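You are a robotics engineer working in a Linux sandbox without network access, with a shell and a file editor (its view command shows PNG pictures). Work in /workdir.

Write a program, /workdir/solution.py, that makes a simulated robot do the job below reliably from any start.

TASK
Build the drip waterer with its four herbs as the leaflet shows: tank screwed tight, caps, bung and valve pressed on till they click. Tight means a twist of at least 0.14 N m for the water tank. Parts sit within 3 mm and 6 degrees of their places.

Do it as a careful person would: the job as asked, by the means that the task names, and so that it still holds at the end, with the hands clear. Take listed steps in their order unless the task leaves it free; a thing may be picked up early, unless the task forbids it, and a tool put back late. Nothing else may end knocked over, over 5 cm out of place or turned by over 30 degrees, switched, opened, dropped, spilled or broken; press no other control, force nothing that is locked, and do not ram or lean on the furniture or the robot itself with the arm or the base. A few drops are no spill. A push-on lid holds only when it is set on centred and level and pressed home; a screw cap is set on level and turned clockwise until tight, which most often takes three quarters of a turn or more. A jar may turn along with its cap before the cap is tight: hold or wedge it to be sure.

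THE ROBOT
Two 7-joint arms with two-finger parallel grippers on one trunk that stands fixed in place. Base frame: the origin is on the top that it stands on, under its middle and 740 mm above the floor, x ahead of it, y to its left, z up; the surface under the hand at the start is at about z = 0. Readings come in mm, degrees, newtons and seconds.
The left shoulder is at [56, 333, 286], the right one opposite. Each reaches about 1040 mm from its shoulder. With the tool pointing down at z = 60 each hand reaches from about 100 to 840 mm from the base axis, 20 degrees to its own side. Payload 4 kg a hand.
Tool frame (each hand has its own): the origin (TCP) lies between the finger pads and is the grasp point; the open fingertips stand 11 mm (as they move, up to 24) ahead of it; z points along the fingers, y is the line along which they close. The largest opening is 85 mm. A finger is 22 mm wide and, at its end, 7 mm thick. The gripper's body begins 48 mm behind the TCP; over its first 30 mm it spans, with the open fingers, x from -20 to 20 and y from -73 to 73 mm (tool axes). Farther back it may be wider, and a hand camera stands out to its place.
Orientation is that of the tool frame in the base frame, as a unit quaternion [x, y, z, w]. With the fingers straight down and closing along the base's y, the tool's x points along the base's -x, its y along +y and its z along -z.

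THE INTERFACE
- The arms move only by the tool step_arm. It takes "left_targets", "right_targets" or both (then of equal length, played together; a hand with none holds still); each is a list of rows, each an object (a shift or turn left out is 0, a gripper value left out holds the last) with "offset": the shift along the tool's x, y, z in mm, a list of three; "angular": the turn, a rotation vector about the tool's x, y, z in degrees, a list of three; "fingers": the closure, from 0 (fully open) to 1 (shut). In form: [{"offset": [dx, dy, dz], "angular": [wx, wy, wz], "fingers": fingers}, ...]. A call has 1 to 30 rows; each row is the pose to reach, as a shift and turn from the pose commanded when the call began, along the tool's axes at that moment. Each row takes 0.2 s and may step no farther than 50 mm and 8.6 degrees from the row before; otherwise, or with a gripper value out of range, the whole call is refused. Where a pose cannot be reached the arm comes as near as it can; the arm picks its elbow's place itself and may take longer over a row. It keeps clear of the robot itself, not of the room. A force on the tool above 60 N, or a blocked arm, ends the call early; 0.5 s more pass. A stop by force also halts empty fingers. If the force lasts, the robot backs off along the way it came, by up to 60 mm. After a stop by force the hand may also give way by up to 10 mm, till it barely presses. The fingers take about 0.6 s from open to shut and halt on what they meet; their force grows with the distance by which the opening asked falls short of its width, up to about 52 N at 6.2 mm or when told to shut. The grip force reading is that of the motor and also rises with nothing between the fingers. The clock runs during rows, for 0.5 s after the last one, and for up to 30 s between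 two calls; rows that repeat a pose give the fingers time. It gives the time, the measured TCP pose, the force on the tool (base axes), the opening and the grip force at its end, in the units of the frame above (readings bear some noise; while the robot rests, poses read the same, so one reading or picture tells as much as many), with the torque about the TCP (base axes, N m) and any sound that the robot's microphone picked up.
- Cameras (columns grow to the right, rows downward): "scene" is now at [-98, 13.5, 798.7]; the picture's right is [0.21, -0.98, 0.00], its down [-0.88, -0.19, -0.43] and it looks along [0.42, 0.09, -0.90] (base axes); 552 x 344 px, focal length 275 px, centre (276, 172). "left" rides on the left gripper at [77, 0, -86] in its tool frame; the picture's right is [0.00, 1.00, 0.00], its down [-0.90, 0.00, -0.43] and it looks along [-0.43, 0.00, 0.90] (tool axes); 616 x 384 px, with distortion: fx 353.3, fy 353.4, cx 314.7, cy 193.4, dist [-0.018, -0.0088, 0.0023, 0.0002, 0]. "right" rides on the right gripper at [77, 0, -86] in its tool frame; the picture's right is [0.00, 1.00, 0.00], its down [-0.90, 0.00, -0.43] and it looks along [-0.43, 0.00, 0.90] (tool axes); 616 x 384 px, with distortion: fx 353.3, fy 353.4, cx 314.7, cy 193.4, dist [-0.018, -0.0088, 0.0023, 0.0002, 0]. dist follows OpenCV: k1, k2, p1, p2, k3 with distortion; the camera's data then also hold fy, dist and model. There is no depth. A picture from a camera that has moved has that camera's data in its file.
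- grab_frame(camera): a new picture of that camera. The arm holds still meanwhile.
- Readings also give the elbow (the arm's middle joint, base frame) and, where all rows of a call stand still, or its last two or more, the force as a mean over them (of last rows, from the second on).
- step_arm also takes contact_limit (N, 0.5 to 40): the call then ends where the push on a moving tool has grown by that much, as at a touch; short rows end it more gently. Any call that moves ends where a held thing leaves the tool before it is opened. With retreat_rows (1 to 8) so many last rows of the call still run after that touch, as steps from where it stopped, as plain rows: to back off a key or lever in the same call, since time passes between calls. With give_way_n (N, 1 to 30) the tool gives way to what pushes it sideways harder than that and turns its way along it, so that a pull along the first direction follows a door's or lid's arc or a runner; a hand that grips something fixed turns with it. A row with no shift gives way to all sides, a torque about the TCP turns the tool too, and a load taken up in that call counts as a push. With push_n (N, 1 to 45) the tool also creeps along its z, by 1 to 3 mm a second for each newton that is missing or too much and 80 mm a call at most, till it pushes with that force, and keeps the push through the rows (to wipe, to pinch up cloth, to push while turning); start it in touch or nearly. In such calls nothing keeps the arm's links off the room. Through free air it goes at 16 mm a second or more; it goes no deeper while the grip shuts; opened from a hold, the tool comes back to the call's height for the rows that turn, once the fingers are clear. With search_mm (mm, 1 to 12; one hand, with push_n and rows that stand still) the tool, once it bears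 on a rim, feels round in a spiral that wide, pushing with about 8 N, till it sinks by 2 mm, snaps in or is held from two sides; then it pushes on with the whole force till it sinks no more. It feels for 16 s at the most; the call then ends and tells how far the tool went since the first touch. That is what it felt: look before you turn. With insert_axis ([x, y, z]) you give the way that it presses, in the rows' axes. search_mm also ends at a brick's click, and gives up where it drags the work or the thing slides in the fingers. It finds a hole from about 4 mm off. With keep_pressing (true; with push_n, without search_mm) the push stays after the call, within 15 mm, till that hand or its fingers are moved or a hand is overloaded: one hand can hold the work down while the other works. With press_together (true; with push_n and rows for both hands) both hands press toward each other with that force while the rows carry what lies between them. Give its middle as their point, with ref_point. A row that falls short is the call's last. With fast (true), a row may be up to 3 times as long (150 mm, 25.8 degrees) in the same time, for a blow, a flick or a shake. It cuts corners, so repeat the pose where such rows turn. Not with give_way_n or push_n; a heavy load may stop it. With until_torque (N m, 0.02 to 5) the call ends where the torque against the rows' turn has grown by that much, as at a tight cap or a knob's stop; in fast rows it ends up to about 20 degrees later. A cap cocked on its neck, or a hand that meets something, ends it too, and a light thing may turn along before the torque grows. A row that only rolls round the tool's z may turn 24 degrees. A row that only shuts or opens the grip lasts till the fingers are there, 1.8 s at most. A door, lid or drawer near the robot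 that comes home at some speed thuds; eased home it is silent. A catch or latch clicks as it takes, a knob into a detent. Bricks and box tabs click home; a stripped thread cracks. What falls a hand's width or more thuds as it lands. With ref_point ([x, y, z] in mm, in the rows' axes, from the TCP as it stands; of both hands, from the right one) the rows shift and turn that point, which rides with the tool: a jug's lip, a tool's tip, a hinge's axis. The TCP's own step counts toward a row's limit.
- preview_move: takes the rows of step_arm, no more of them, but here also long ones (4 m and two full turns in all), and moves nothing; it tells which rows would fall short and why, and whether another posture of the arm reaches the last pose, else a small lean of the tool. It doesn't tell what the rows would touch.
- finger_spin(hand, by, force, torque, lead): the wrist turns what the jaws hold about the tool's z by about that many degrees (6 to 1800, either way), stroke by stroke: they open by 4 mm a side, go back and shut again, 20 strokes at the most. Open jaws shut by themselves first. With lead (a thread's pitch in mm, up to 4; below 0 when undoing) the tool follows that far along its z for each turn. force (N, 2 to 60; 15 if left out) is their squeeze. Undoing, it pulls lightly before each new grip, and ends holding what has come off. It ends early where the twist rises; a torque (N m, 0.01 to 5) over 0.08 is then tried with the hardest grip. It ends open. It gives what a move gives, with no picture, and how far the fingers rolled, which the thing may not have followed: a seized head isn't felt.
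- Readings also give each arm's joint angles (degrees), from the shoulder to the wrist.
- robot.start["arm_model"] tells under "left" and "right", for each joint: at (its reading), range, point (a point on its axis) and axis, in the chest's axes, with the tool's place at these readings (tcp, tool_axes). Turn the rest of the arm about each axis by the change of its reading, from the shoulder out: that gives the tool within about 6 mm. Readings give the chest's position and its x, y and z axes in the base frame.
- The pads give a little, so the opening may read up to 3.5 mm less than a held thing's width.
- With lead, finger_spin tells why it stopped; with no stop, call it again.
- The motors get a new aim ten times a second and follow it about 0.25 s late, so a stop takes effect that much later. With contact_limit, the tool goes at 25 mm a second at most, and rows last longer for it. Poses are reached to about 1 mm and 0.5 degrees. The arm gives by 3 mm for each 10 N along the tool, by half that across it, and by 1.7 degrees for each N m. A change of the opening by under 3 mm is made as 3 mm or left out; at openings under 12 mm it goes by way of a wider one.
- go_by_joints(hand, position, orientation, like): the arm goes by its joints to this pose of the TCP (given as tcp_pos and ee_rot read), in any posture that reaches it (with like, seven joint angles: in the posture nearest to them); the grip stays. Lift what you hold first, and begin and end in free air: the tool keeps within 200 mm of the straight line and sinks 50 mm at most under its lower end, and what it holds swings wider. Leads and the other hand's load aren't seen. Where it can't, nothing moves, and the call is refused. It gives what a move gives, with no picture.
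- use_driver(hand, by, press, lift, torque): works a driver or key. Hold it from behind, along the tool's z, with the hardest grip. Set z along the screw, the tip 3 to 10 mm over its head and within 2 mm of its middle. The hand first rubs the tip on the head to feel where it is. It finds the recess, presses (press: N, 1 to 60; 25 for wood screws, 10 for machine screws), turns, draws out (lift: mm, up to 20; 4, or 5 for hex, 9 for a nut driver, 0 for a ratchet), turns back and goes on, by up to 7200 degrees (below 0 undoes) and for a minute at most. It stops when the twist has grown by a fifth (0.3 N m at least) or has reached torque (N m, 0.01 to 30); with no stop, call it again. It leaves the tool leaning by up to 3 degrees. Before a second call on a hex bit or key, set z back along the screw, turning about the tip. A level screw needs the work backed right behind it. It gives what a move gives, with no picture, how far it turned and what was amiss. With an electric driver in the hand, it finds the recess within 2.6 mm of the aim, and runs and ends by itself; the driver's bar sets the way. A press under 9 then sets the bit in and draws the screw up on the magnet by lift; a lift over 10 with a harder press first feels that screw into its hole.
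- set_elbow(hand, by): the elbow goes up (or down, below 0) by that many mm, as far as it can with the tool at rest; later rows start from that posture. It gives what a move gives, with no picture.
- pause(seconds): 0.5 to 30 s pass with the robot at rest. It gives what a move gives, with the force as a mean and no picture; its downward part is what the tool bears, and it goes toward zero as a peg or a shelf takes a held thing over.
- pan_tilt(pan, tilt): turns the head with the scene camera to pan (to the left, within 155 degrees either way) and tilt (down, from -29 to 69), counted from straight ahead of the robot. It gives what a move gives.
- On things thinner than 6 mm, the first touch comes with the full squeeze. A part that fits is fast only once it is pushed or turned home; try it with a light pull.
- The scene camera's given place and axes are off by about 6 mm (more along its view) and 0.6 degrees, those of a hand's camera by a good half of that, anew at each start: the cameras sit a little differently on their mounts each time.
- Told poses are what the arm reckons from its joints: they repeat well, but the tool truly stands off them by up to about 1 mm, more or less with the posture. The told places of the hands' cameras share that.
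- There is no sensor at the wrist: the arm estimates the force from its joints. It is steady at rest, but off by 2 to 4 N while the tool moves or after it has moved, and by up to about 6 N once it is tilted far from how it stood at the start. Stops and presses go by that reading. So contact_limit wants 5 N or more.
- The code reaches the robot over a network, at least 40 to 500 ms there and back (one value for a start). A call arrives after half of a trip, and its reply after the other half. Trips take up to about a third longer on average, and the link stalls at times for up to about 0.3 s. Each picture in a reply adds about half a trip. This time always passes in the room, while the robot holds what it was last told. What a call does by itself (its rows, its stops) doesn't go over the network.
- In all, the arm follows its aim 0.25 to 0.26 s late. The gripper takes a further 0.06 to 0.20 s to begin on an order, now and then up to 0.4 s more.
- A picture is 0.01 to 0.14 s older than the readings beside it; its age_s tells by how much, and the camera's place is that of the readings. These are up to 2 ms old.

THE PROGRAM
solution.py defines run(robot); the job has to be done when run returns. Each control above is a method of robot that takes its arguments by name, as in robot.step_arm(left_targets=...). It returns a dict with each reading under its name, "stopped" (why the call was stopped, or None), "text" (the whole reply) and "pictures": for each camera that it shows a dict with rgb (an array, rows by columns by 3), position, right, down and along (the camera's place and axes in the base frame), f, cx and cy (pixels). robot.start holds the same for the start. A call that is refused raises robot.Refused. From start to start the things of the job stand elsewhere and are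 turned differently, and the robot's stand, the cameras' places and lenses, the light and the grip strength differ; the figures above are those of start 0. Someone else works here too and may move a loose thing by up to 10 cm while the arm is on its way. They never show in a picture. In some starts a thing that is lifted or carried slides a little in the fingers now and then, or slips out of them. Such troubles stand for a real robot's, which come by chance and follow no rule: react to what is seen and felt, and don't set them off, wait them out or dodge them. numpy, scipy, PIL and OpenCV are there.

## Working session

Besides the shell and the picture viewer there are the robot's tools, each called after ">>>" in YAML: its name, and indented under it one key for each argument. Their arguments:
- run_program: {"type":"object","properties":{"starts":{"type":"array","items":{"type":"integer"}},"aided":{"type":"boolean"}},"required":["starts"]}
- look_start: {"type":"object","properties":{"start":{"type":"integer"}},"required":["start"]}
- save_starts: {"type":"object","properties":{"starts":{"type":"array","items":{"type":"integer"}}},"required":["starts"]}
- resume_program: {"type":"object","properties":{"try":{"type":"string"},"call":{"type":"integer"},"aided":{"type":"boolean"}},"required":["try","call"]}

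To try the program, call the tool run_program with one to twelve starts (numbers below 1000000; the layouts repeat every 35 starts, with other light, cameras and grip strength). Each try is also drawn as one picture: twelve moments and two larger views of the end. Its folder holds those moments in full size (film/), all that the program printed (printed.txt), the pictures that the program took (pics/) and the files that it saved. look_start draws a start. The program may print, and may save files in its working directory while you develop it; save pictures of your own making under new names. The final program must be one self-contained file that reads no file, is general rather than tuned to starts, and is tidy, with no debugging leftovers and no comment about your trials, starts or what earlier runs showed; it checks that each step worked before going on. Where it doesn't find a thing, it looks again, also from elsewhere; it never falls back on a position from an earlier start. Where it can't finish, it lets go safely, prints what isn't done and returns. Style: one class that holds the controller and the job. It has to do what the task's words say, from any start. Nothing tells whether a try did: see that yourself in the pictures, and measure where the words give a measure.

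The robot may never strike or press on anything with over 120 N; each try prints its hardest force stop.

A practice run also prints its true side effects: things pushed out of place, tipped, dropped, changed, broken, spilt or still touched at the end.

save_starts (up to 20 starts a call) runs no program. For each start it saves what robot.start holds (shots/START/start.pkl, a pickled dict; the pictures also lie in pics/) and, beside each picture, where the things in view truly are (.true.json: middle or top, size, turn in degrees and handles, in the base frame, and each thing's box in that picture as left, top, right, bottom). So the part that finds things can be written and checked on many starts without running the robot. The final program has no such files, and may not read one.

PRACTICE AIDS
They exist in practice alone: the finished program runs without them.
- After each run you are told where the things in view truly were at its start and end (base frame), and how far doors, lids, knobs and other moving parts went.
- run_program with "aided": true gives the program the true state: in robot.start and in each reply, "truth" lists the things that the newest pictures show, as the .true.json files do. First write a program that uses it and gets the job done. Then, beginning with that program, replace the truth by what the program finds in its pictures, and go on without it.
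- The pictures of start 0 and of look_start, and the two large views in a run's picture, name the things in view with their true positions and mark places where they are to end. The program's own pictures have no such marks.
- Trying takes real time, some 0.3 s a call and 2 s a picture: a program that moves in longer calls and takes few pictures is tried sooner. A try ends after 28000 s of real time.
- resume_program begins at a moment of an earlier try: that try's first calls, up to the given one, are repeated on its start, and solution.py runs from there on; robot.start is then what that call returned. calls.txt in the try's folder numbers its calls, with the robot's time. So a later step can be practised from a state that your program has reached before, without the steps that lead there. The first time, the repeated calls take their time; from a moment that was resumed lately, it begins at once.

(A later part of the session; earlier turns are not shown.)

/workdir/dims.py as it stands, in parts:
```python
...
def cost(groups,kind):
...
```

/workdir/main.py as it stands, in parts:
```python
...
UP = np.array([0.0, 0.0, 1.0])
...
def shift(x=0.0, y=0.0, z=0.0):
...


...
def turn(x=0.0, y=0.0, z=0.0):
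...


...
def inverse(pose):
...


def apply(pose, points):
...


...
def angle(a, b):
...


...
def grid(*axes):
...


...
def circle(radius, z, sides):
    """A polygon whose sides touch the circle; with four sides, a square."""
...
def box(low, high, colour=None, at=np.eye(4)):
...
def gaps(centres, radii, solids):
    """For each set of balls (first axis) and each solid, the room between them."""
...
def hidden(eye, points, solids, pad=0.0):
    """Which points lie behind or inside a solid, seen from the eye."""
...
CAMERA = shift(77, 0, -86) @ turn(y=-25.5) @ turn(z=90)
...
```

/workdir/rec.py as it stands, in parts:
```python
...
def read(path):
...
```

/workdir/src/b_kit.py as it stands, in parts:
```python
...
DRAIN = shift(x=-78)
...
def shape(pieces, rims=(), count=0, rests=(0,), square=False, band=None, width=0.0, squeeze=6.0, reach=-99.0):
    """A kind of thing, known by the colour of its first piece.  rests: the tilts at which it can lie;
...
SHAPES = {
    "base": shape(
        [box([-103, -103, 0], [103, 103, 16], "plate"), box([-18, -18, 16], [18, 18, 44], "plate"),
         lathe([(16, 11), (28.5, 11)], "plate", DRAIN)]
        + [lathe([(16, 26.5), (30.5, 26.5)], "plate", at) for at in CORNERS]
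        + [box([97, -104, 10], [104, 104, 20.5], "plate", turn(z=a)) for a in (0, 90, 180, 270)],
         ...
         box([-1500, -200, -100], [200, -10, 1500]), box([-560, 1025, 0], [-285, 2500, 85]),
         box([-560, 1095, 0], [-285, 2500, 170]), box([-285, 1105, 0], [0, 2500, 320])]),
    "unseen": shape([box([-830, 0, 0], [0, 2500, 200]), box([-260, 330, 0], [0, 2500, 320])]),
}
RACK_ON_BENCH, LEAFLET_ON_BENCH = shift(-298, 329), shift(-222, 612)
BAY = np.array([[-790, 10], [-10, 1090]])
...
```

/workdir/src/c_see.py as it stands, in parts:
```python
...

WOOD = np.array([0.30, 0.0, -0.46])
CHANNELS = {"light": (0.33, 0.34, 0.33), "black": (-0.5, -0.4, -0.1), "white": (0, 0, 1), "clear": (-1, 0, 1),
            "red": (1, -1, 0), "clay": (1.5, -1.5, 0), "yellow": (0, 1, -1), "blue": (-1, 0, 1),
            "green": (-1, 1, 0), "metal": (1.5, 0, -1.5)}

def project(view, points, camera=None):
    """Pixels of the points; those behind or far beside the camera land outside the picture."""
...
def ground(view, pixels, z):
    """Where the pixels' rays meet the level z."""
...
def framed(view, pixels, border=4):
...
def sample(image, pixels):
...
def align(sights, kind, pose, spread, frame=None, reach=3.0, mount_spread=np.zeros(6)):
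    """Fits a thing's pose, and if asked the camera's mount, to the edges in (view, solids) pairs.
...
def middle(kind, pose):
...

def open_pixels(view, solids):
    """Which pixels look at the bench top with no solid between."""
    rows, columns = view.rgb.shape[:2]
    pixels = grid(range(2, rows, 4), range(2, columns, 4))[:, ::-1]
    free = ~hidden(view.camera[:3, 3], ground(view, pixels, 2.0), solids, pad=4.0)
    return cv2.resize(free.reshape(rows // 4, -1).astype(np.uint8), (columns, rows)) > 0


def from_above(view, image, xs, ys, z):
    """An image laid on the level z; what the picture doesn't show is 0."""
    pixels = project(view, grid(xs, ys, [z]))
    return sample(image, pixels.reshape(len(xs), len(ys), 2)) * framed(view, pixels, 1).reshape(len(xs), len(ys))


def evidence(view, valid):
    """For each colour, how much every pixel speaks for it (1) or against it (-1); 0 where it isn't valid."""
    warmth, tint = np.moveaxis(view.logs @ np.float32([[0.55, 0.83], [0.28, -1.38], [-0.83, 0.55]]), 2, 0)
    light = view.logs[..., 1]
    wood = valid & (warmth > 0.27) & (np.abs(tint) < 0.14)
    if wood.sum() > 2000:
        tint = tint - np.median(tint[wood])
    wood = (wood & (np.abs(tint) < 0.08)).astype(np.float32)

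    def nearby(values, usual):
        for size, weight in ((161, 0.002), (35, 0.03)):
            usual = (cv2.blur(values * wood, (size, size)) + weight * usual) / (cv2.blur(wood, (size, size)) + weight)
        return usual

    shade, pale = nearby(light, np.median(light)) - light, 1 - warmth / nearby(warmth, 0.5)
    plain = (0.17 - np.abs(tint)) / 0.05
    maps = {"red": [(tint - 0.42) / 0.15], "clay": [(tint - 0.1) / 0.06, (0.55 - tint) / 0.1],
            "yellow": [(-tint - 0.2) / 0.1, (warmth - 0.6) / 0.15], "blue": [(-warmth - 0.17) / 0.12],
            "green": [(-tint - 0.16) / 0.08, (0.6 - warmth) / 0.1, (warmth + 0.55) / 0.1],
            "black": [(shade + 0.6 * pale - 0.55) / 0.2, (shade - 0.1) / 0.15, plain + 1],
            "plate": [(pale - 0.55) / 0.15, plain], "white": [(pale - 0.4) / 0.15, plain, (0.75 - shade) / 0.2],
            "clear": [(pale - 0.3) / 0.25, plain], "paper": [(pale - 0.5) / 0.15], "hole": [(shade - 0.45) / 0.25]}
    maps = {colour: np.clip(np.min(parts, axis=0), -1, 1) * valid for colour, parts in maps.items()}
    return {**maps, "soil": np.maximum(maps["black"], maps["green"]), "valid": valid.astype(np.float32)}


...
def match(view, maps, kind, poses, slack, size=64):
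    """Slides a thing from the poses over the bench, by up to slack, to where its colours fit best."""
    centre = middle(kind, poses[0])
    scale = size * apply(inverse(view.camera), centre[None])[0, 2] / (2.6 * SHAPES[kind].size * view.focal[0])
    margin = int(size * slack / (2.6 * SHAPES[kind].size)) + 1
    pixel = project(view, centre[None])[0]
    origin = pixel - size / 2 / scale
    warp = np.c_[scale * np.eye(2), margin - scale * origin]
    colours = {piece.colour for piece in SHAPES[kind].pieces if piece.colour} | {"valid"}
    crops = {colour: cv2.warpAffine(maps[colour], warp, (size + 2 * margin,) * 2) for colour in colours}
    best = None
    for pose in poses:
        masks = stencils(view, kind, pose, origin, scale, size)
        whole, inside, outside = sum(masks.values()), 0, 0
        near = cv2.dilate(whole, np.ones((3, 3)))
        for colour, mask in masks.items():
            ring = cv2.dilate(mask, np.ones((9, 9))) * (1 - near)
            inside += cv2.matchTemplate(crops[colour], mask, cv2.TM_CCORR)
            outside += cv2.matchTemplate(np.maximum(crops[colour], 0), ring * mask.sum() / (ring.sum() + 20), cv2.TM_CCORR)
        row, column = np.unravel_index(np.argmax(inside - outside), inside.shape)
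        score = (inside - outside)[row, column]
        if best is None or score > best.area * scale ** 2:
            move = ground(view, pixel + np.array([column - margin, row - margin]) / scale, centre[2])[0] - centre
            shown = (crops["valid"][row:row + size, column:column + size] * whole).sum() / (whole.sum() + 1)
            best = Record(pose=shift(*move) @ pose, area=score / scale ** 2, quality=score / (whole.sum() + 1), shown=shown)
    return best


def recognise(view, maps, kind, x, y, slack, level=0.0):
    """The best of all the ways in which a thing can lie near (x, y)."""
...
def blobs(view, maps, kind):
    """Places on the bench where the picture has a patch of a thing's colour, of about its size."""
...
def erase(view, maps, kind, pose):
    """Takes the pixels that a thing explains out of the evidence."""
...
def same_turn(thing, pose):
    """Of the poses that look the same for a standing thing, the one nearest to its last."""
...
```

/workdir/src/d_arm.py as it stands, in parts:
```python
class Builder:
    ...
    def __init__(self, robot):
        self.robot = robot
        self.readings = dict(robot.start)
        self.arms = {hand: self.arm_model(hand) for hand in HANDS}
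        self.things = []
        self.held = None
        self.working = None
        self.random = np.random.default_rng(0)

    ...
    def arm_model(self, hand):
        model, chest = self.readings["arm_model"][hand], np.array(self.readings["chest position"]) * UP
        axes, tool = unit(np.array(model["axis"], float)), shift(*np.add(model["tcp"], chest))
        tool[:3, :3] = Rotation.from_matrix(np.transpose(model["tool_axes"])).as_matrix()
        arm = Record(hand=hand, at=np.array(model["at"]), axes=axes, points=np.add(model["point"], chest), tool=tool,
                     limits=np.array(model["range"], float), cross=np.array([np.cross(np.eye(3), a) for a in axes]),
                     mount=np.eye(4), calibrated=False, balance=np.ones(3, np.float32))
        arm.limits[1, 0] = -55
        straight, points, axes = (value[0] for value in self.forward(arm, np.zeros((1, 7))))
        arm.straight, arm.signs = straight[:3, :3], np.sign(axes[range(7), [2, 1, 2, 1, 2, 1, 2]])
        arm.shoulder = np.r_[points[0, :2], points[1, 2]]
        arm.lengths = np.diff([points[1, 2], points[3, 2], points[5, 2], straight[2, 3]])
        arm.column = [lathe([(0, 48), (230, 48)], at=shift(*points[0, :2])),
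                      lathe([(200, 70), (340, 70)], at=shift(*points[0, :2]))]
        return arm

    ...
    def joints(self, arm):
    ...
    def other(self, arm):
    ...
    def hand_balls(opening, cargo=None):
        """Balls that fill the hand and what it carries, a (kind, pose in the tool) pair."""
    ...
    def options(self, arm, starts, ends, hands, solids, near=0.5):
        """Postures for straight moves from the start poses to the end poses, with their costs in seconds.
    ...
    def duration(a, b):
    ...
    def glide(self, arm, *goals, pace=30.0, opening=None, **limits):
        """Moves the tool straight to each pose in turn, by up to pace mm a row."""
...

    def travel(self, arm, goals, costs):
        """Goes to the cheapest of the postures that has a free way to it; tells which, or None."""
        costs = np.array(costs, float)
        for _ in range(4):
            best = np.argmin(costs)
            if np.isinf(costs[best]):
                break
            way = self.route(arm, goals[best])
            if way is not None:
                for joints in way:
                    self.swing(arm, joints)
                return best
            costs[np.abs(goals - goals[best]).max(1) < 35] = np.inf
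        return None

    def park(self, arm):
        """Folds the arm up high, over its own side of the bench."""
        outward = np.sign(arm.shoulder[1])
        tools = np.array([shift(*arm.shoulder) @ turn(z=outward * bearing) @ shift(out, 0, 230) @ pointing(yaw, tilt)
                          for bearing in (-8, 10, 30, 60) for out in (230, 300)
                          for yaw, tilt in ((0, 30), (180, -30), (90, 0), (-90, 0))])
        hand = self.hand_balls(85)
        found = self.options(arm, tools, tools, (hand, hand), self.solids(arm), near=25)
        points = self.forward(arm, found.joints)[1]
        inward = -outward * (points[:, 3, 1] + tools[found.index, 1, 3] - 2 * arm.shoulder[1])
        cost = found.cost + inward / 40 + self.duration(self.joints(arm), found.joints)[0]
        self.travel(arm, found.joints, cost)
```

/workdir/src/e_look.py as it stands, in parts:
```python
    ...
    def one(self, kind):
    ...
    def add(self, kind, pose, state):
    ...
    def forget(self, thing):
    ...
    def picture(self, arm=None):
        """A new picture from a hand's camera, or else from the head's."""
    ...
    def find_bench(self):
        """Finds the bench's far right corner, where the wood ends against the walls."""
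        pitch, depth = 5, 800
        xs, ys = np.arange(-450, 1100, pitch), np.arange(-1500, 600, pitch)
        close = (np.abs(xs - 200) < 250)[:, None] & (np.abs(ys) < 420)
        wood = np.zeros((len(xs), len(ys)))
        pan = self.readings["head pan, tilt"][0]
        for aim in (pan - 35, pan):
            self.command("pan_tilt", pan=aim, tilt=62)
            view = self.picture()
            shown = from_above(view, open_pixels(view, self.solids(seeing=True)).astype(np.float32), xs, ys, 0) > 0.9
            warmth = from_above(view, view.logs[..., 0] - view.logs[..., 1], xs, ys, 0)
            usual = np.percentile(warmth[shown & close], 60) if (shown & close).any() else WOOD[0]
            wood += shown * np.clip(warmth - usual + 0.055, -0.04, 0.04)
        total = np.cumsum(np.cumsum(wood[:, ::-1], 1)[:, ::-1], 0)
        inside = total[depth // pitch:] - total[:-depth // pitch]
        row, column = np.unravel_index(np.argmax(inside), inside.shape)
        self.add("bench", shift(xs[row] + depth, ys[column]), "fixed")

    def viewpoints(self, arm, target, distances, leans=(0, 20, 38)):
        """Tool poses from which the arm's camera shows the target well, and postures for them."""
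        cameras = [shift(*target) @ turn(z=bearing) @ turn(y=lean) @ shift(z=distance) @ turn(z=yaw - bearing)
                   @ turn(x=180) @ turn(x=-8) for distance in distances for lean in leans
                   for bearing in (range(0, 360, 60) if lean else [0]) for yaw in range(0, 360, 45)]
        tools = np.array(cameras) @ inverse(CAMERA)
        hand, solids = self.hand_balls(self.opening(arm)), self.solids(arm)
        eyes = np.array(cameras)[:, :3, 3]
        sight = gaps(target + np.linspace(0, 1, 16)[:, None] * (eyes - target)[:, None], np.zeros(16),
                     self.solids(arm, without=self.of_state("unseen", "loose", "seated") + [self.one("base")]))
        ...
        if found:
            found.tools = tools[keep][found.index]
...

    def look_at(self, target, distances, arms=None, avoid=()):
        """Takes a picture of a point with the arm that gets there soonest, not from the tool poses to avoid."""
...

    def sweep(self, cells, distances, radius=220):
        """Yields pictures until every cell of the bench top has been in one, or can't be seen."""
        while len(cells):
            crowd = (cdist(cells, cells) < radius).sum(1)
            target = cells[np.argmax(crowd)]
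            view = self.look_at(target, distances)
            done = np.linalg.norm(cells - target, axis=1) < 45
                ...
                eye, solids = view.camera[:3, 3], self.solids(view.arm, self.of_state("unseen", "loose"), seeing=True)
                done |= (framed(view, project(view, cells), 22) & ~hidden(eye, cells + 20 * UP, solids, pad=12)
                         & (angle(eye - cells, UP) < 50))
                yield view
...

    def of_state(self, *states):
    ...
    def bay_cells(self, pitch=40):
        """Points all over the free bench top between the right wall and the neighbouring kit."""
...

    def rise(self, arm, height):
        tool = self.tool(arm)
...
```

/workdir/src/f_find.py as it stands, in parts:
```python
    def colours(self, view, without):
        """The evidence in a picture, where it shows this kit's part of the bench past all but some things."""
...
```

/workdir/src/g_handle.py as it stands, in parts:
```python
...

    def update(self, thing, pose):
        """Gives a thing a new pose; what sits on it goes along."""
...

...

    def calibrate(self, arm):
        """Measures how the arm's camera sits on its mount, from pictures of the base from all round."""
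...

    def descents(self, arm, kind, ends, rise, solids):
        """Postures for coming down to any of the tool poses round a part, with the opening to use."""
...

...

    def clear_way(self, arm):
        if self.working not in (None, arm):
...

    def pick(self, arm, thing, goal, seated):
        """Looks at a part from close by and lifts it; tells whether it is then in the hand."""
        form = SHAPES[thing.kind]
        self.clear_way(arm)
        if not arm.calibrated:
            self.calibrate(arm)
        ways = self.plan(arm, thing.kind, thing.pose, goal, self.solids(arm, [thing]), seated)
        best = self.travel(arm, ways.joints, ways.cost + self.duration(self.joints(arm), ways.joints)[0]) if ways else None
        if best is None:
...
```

View /workdir/tmp/a.png

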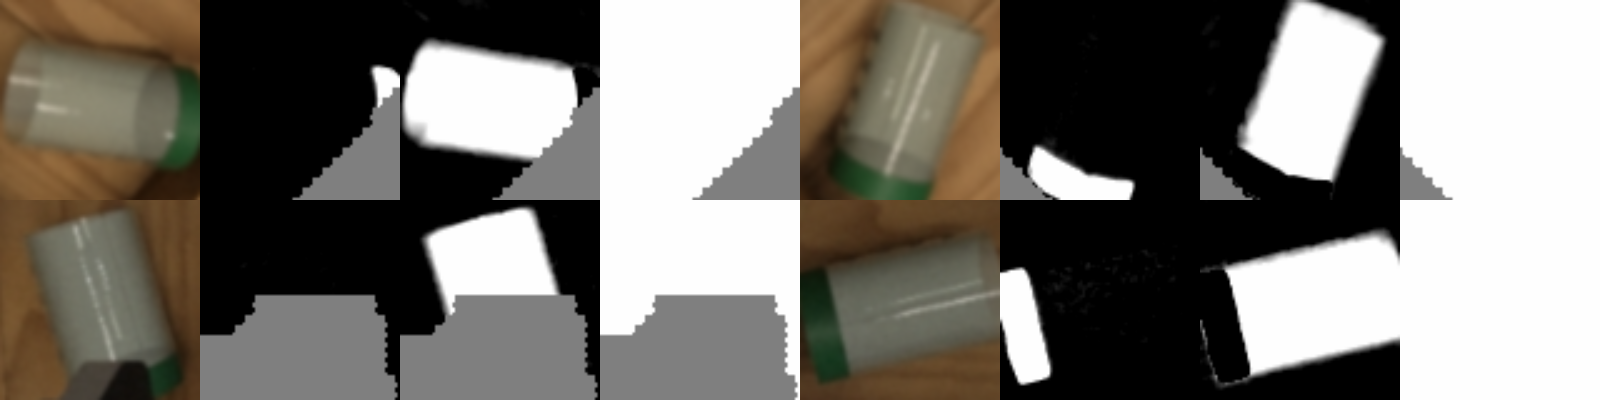

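```bash
cd /workdir; python3 - <<'E'
s=open('src/c_see.py').read()
s=s.replace('''        whole, inside, outside = sum(masks.values()), 0, 0
        near = cv2.dilate(whole, np.ones((3, 3)))
        for colour, mask in masks.items():
            ring = cv2.dilate(mask, np.ones((9, 9))) * (1 - near)
            inside += cv2.matchTemplate(crops[colour], mask, cv2.TM_CCORR)
            outside += cv2.matchTemplate(np.maximum(crops[colour], 0), ring * mask.sum() / (ring.sum() + 20), cv2.TM_CCORR)
        row, column = np.unravel_index(np.argmax(inside - outside), inside.shape)
        score = (inside - outside)[row, column]
''','''        whole = sum(masks.values())
        ring = cv2.dilate(whole, np.ones((11, 11))) - cv2.dilate(whole, np.ones((5, 5)))
        masks["clutter"] = -ring * whole.sum() / (ring.sum() + 1)
        scores = sum(cv2.matchTemplate(crops[colour], mask, cv2.TM_CCORR) for colour, mask in masks.items())
        row, column = np.unravel_index(np.argmax(scores), scores.shape)
        score = scores[row, column]
''')
s=s.replace('''if piece.colour} | {"valid"}''','''if piece.colour} | {"valid", "clutter"}''')
s=s.replace('''    return {**maps, "soil": np.maximum(maps["black"], maps["green"]), "valid": valid.astype(np.float32)}''','''    clutter = np.max([maps[colour] for colour in maps if colour != "hole"] + [np.float32(0.3) * ~valid], axis=0)
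    return {**maps, "soil": np.maximum(maps["black"], maps["green"]), "clutter": clutter, "valid": np.float32(valid)}''')
a=s.index('def open_pixels'); b=s.index('def from_above')
s=s[:a]+'''def open_pixels(view, solids, bench=None):
    """Which pixels look at the bench top with no solid between; with the bench's pose, at this kit's bay."""
    rows, columns = view.rgb.shape[:2]
    spots = ground(view, grid(range(2, rows, 4), range(2, columns, 4))[:, ::-1], 2.0)
    free = ~hidden(view.camera[:3, 3], spots, solids, pad=2.0)
    if bench is not None:
        spots = apply(inverse(bench), spots)[:, :2]
        free &= np.all((spots > BAY[0] - 10) & (spots < BAY[1] + 10), 1)
    return cv2.resize(cv2.erode(np.uint8(free).reshape(rows // 4, -1), np.ones((3, 3))), (columns, rows)) > 0


'''+s[b:]
s=s.replace('''"metal": (1.5, 0, -1.5)}''','''"metal": (1.5, 0, -1.5), "wood": (1.5, -1.5, 0)}''')
s=s.replace("WOOD = np.array([0.30, 0.0, -0.46])\n","")
open('src/c_see.py','w').write(s)
s=open('src/b_kit.py').read()
s=s.replace('''box([-285, 1105, 0], [0, 2500, 320])]),''','''box([-285, 1105, 0], [0, 2500, 320])],
        [Record(colour="wood", start=line[:-1], end=line[1:], normal=UP)
         for line in (grid([0], range(0, 1100, 100), [0]), grid(range(-700, 100, 100), [0], [0]))]),''')
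s=s.replace('''    "unseen": shape([box([-830, 0, 0], [0, 2500, 200]), box([-260, 330, 0], [0, 2500, 320])]),''','''    "unseen": shape([box([-830, 0, 0], [0, 2500, 170]), box([-270, 330, 0], [0, 2500, 320])]),''')
open('src/b_kit.py','w').write(s)
s=open('src/e_look.py').read()
s=s.replace("else WOOD[0]","else 0.3")
a=s.index('    def look_at'); b=s.index('    def sweep')
s=s[:a]+'''    def look_at(self, target, distances, arm=None, avoid=()):
        """Takes a picture of a point with the arm that does it best, not from the tool poses to avoid."""
        target = np.array(target, float)
        arms = [arm]
        if arm is None:
            costs = [(self.viewpoints(each, target, distances, avoid, False), each) for each in self.arms.values()]
            costs = [(found.cost.min() + self.handover(each), each) for found, each in costs if found]
            arms = [each for _, each in sorted(costs, key=lambda pair: pair[0])]
        for each in arms:
            self.engage(each)
            found = self.viewpoints(each, target, distances, avoid, True)
            if found and self.travel(each, found) is not None:
                return self.picture(each)
        return None

'''+s[b:]
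a=s.index('    def viewpoints'); b=s.index('    def look_at')
s=s[:a]+'''    def viewpoints(self, arm, target, distances, avoid, parked):
        """Postures in which the arm's camera shows the target well."""
        cameras = np.array([shift(*target) @ turn(z=bearing) @ turn(y=lean) @ shift(z=distance) @ turn(z=yaw - bearing)
                            @ turn(x=172) for distance in distances for lean in (0, 20, 38)
                            for bearing in (range(0, 360, 60) if lean else [0]) for yaw in range(0, 360, 45)])
        tools, rays = cameras @ inverse(CAMERA), cameras[:, :3, 3] - target
        blocking = self.solids(arm, self.of_state("unseen") + [self.one("base")], parked=parked)
        sight = gaps(target + np.linspace(0.2, 1, 14)[:, None] * rays[:, None], np.zeros(14), blocking).min(1)
        keep = (tools[:, 2, 2] < -0.5) & (tools[:, 0, 3] > -40) & (sight > min(8, sight.max() - 1))
        tools, rays, hand = tools[keep], rays[keep], self.hand_balls(85)
        found = self.options(arm, tools, tools, (hand, hand), self.solids(arm, parked=parked), near=15)
        if found:
            extra = angle(rays, UP) / 8 + np.maximum(0, 130 - tools[:, 2, 3]) / 4
            for tool in avoid:
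                extra += np.maximum(0, 100 - angle(tools[:, :3, 1], tool[:3, 1])) / 4
            found.cost += extra[found.index] + self.duration(self.joints(arm), found.joints)[0]
        return found

'''+s[b:]
s=s.replace('''        """Yields pictures until every cell of the bench top has been in one, or can't be seen."""
        while len(cells):
            crowd = (cdist(cells, cells) < radius).sum(1)
            target = cells[np.argmax(crowd)]
''','''        """Yields pictures until every cell of the bench top has been in one, or can't be seen."""
        while len(cells):
            crowd = (cdist(cells, cells) < radius).sum(1)
            target = cells[np.argmax(crowd - np.linalg.norm(cells - centre, axis=1) / 12)]
''').replace("def sweep(self, cells, distances, radius=220):","def sweep(self, cells, centre, distances, radius=190):")
s=s.replace('''                done |= (framed(view, project(view, cells), 22) & ~hidden(eye, cells + 20 * UP, solids, pad=12)
                         & (angle(eye - cells, UP) < 50))''','''                done |= (framed(view, project(view, cells), 30) & ~hidden(eye, cells + 20 * UP, solids, pad=12)
                         & (angle(eye - cells, UP) < 45))''')
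s=s[:s.index('    def rise')].rstrip()+'\n'
open('src/e_look.py','w').write(s)

s=open('src/d_arm.py').read()
s=s.replace("mount=np.eye(4), calibrated=False, balance=np.ones(3, np.float32))","mount=np.eye(4), calibrated=False, parked=False)")
s=s.replace("        self.working = None\n","")
s=s.replace('''    def travel(self, arm, goals, costs):
        """Goes to the cheapest of the postures that has a free way to it; tells which, or None."""
        costs = np.array(costs, float)
''','''    def travel(self, arm, choices):
        """Goes to the cheapest of the postures that has a free way to it; tells which, or None."""
        goals, costs = choices.joints, choices.cost.copy()
''')
s=s.replace('''        cost = found.cost + inward / 40 + self.duration(self.joints(arm), found.joints)[0]
        self.travel(arm, found.joints, cost)
''','''        found.cost += inward / 40 + self.duration(self.joints(arm), found.joints)[0]
        arm.parked = self.travel(arm, found) is not None

    def handover(self, arm):
        """What it costs to work with this arm next."""
        return 12 * (not self.other(arm).parked) + 15 * (not arm.calibrated)

    def engage(self, arm):
        """Makes an arm the working one: the other is parked, and its own camera is calibrated."""
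        if not self.other(arm).parked:
            self.park(self.other(arm))
        arm.parked = False
        if self.one("base") and not arm.calibrated:
            arm.calibrated = True
            self.calibrate(arm)
''')
open('src/d_arm.py','w').write(s)

s=open('src/g_handle.py').read()
a=s.index('    def calibrate'); b=s.index('    def descents')
s=s[:a]+s[b:]
a=s.index('    def update'); b=s.index('    def descents')
head=s[a:b]; s=s[:a]+s[b:]
a=s.index('    def clear_way'); b=s.index('    def pick')
s=s[:a]+s[b:]
s=s.replace('''        self.clear_way(arm)
        if not arm.calibrated:
            self.calibrate(arm)
''','''        self.engage(arm)
''')
s=s.replace("best = self.travel(arm, ways.joints, ways.cost + self.duration(self.joints(arm), ways.joints)[0]) if ways else None","best = self.reach(arm, ways)")
s=s.replace('''    def pick(self''','''    def reach(self, arm, ways):
        if not ways:
            return None
        ways.cost += self.duration(self.joints(arm), ways.joints)[0]
        return self.travel(arm, ways)

    def pick(self''')
open('src/g_handle.py','w').write(s)
open('src/f_find.py','w').write('''
    # ---------------------------------------------------------------------- finding

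'''+head+'''    def colours(self, view, past):
        """The evidence in a picture, where it shows this kit's bay past the given things."""
        solids = self.solids(view.arm, past + self.of_state("unseen"), seeing=True)
        return evidence(view, open_pixels(view, solids, self.one("bench").pose))

    def find_fixture(self, kind, guess, distances, slack):
        """Finds the leaflet or the rack near a guessed pose."""
        best, tools = None, []
        for _ in range(3):
            view = self.look_at(guess[:3, 3], distances, avoid=tools)
            if view:
                tools.append(self.tool(view.arm))
                maps, pose = self.colours(view, [self.one(kind)]), guess
                for room, turns in ((slack, range(-9, 10, 3)), (15, np.arange(-2, 2.1, 0.5))):
                    found = match(view, maps, kind, [pose @ turn(z=by) for by in turns], room, size=160)
                    pose = found.pose
                found.view = view
                best = found if best is None or found.quality > best.quality else best
                if found.quality > 0.5 and found.shown > 0.8:
                    break
        if best is None or best.quality < 0.25:
            raise RuntimeError(f"the {kind} wasn't found")
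        return best

    def find_base(self, centre, radius):
        """Sweeps the bench round a point till the base shows, and gives its pose but for quarter turns."""
        base, cells = self.one("base"), self.bay_cells()
        for view in self.sweep(cells[np.linalg.norm(cells - centre, axis=1) < radius], centre, (520, 600)):
            maps = self.colours(view, self.of_state("loose", "seated") + [base])
            for place in blobs(view, maps, "base")[:2]:
                found = recognise(view, maps, "base", *place[:2], 70)
                if found.shown > 0.7 and found.quality > (0.3 if base else 0.5):
                    return found.pose
        raise RuntimeError("the base wasn't found")

    def calibrate(self, arm):
        """Measures the base, and how the arm's camera sits on its mount, in pictures from all round."""
        base, sights, tools = self.one("base"), [], []
        for _ in range(4):
            view = self.look_at(base.pose[:3, 3] + 25 * UP, (290, 360), arm, tools)
            if view:
                sights.append((view, self.solids(arm, [base], seeing=True)))
                tools.append(self.tool(arm))
        if not sights:
            return
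        first = not self.other(arm).calibrated
        if first:
            base.pose = align(sights[:1], "base", base.pose, [8, 8, 0, 0, 0, 3], reach=12).pose
        fit = align(sights, "base", base.pose, [5, 5, 0, 0, 0, 2] if first else [1, 1, 0, 0, 0, 0.3], reach=8,
                    mount_spread=[2.5, 2.5, 2.5, 0.4, 0.4, 0.4])
        if fit.support < 0.45:
            arm.calibrated = False
            raise RuntimeError("the base isn't where it was")
        arm.mount = arm.mount @ fit.mount
        self.update(base, fit.pose)
        if first:
            for view, _ in sights:
                view.camera = view.camera @ fit.mount
            turns = [base.pose @ turn(z=by) for by in (0, 90, 180, 270)]
            base.pose = max(turns, key=lambda pose: sum(hollow(*sight, pose @ DRAIN @ shift(z=28.5), 5.9) for sight in sights))

    def spot(self, view):
        """Checks the loose things that a picture should show, and notes the new ones in it."""
        known = [thing for thing in self.of_state("loose") if SHAPES[thing.kind].count]
        maps, eye = self.colours(view, known), view.camera[:3, 3]
        for thing in sorted(known, key=lambda thing: -SHAPES[thing.kind].size):
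            centre = middle(thing.kind, thing.pose)
            distance = np.linalg.norm(centre - eye)
            if not framed(view, project(view, centre[None]), -40)[0]:
                continue
            found = recognise(view, maps, thing.kind, *centre[:2], 12)
            if found.shown > 0.8 and found.quality < 0.25 and distance < max(450, 1.2 * thing.range):
                self.forget(thing)
                continue
            if found.quality > 0.4 and distance / found.shown ** 3 < 1.2 * thing.range:
                thing.pose, thing.range = same_turn(thing, found.pose), distance / found.shown ** 3
            erase(view, maps, thing.kind, thing.pose)
        for kind, form in SHAPES.items():
            for place in blobs(view, maps, kind) if form.count else ():
                found = recognise(view, maps, kind, *place[:2], 0.7 * form.size)
                self.log.append((kind, found))
                if found.shown > 0.6 and found.quality > 0.45:
                    self.add(kind, found.pose, "loose").range = np.linalg.norm(place - eye) / found.shown ** 3
                    erase(view, maps, kind, found.pose)

    def lacking(self, kinds):
        return [kind for kind in kinds if sum(thing.kind == kind for thing in self.things) < SHAPES[kind].count]

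    def search(self, kinds, centre, distances=(430, 520)):
        """Sweeps the bench outward from a point till all parts of these kinds are known."""
        for view in self.sweep(self.bay_cells(), centre, distances):
            self.spot(view)
            if not self.lacking(kinds):
                break

    def survey(self):
        """Finds the bench, what stands on it and all parts."""
        self.find_bench()
        bench = self.one("bench")
        unseen = self.add("unseen", bench.pose, "unseen")
        for arm in self.arms.values():
            self.glide(arm, shift(z=max(0, 370 - self.tool(arm)[2, 3])) @ self.tool(arm), opening=85)
        leaflet = self.find_fixture("leaflet", bench.pose @ LEAFLET_ON_BENCH, (540, 620), 110)
        self.add("leaflet", leaflet.pose, "fixed")
        self.add("base", self.find_base(leaflet.pose[:3, 3] - [240, 30, 0], 700), "fixed")
        self.forget(unseen)
        self.add("unseen", shift(z=-400) @ bench.pose, "unseen")
''')
open('src/c_see.py','a').write('''

def hollow(view, solids, at, radius):
    """How much darker a hole at this pose is than the face round it; 0 if it doesn't show."""
    inner, outer = (apply(at, circle(size, 0, 12)) for size in (0.5 * radius, radius + 2.2))
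    if hidden(view.camera[:3, 3], outer, solids).any() or not framed(view, project(view, outer)).all():
        return 0.0
    return np.subtract(*(np.median(sample(view.logs[..., 1], project(view, ring)[None])) for ring in (outer, inner)))
''')
E
python3 build.py; OMP_NUM_THREADS=1 python3 t11.py
```

```text
_start11 [15, 19, 21, 21, 21, 21, 21, 23, 23] [] 0.6s
_start16 [15, 19, 19, 23, 23, 23, 23, 23, 23] ['tank:999'] 0.5s
_start17 [12, 16, 19, 20, 20, 21, 23, 23, 23] ['tank:999'] 0.5s
_start31 [14, 19, 19, 21, 23, 23, 23, 23, 23] ['tank:999'] 0.6s
6_start4 [15, 19, 20, 22, 23, 24, 24, 24, 24] ['dripper:14', 'herb:10', 'dripper:12', 'herb:13', 'dripper:12', 'cap:21', 'cap:22', 'cap:13', 'cap:14', 'valve:13'] 0.6s
6_start6 [16, 20, 22, 22, 23, 23, 23, 23, 23] [] 0.7s
6_start7 [14, 19, 21, 22, 22, 22, 22, 23, 23] [] 0.7s
6_start9 [11, 15, 18, 18, 23, 23, 23, 23, 23] [] 0.6s
herb good [0.38, 0.59, 0.63, 0.7, 0.7, 0.7] 0.775 bad [-0.23, -0.18, -0.1, -0.05, 0.12, 0.72]
cap good [0.45, 0.51, 0.56, 0.6, 0.61, 0.63] 0.75 bad [0.79, 0.8]
dripper good [0.47, 0.55, 0.64, 0.67, 0.71, 0.72] 0.79 bad [0.07, 0.26, 0.55, 0.61, 0.82, 0.85]
cross good [0.66, 0.7, 0.71, 0.72, 0.73, 0.75] 0.725 bad []
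tank good [0.62, 0.72, 0.75, 0.8, 0.85] 0.75 bad [-0.42, -0.31, -0.29, -0.23, -0.19]
lid good [0.7, 0.96, 0.96, 0.97, 0.97, 0.97] 0.97 bad [-0.58, -0.57, -0.57, -0.57, -0.29, 0.21]
strainer good [0.47, 0.55, 0.68, 0.85, 0.89, 0.9] 0.87 bad [0.15, 0.26, 0.35, 0.49, 0.61, 0.72]
bung good [0.81, 0.86, 0.9, 0.9, 0.94, 0.94] 0.9199999999999999 bad []
valve good [0.28, 0.49, 0.53, 0.6, 0.6, 0.64] 0.6 bad []
```

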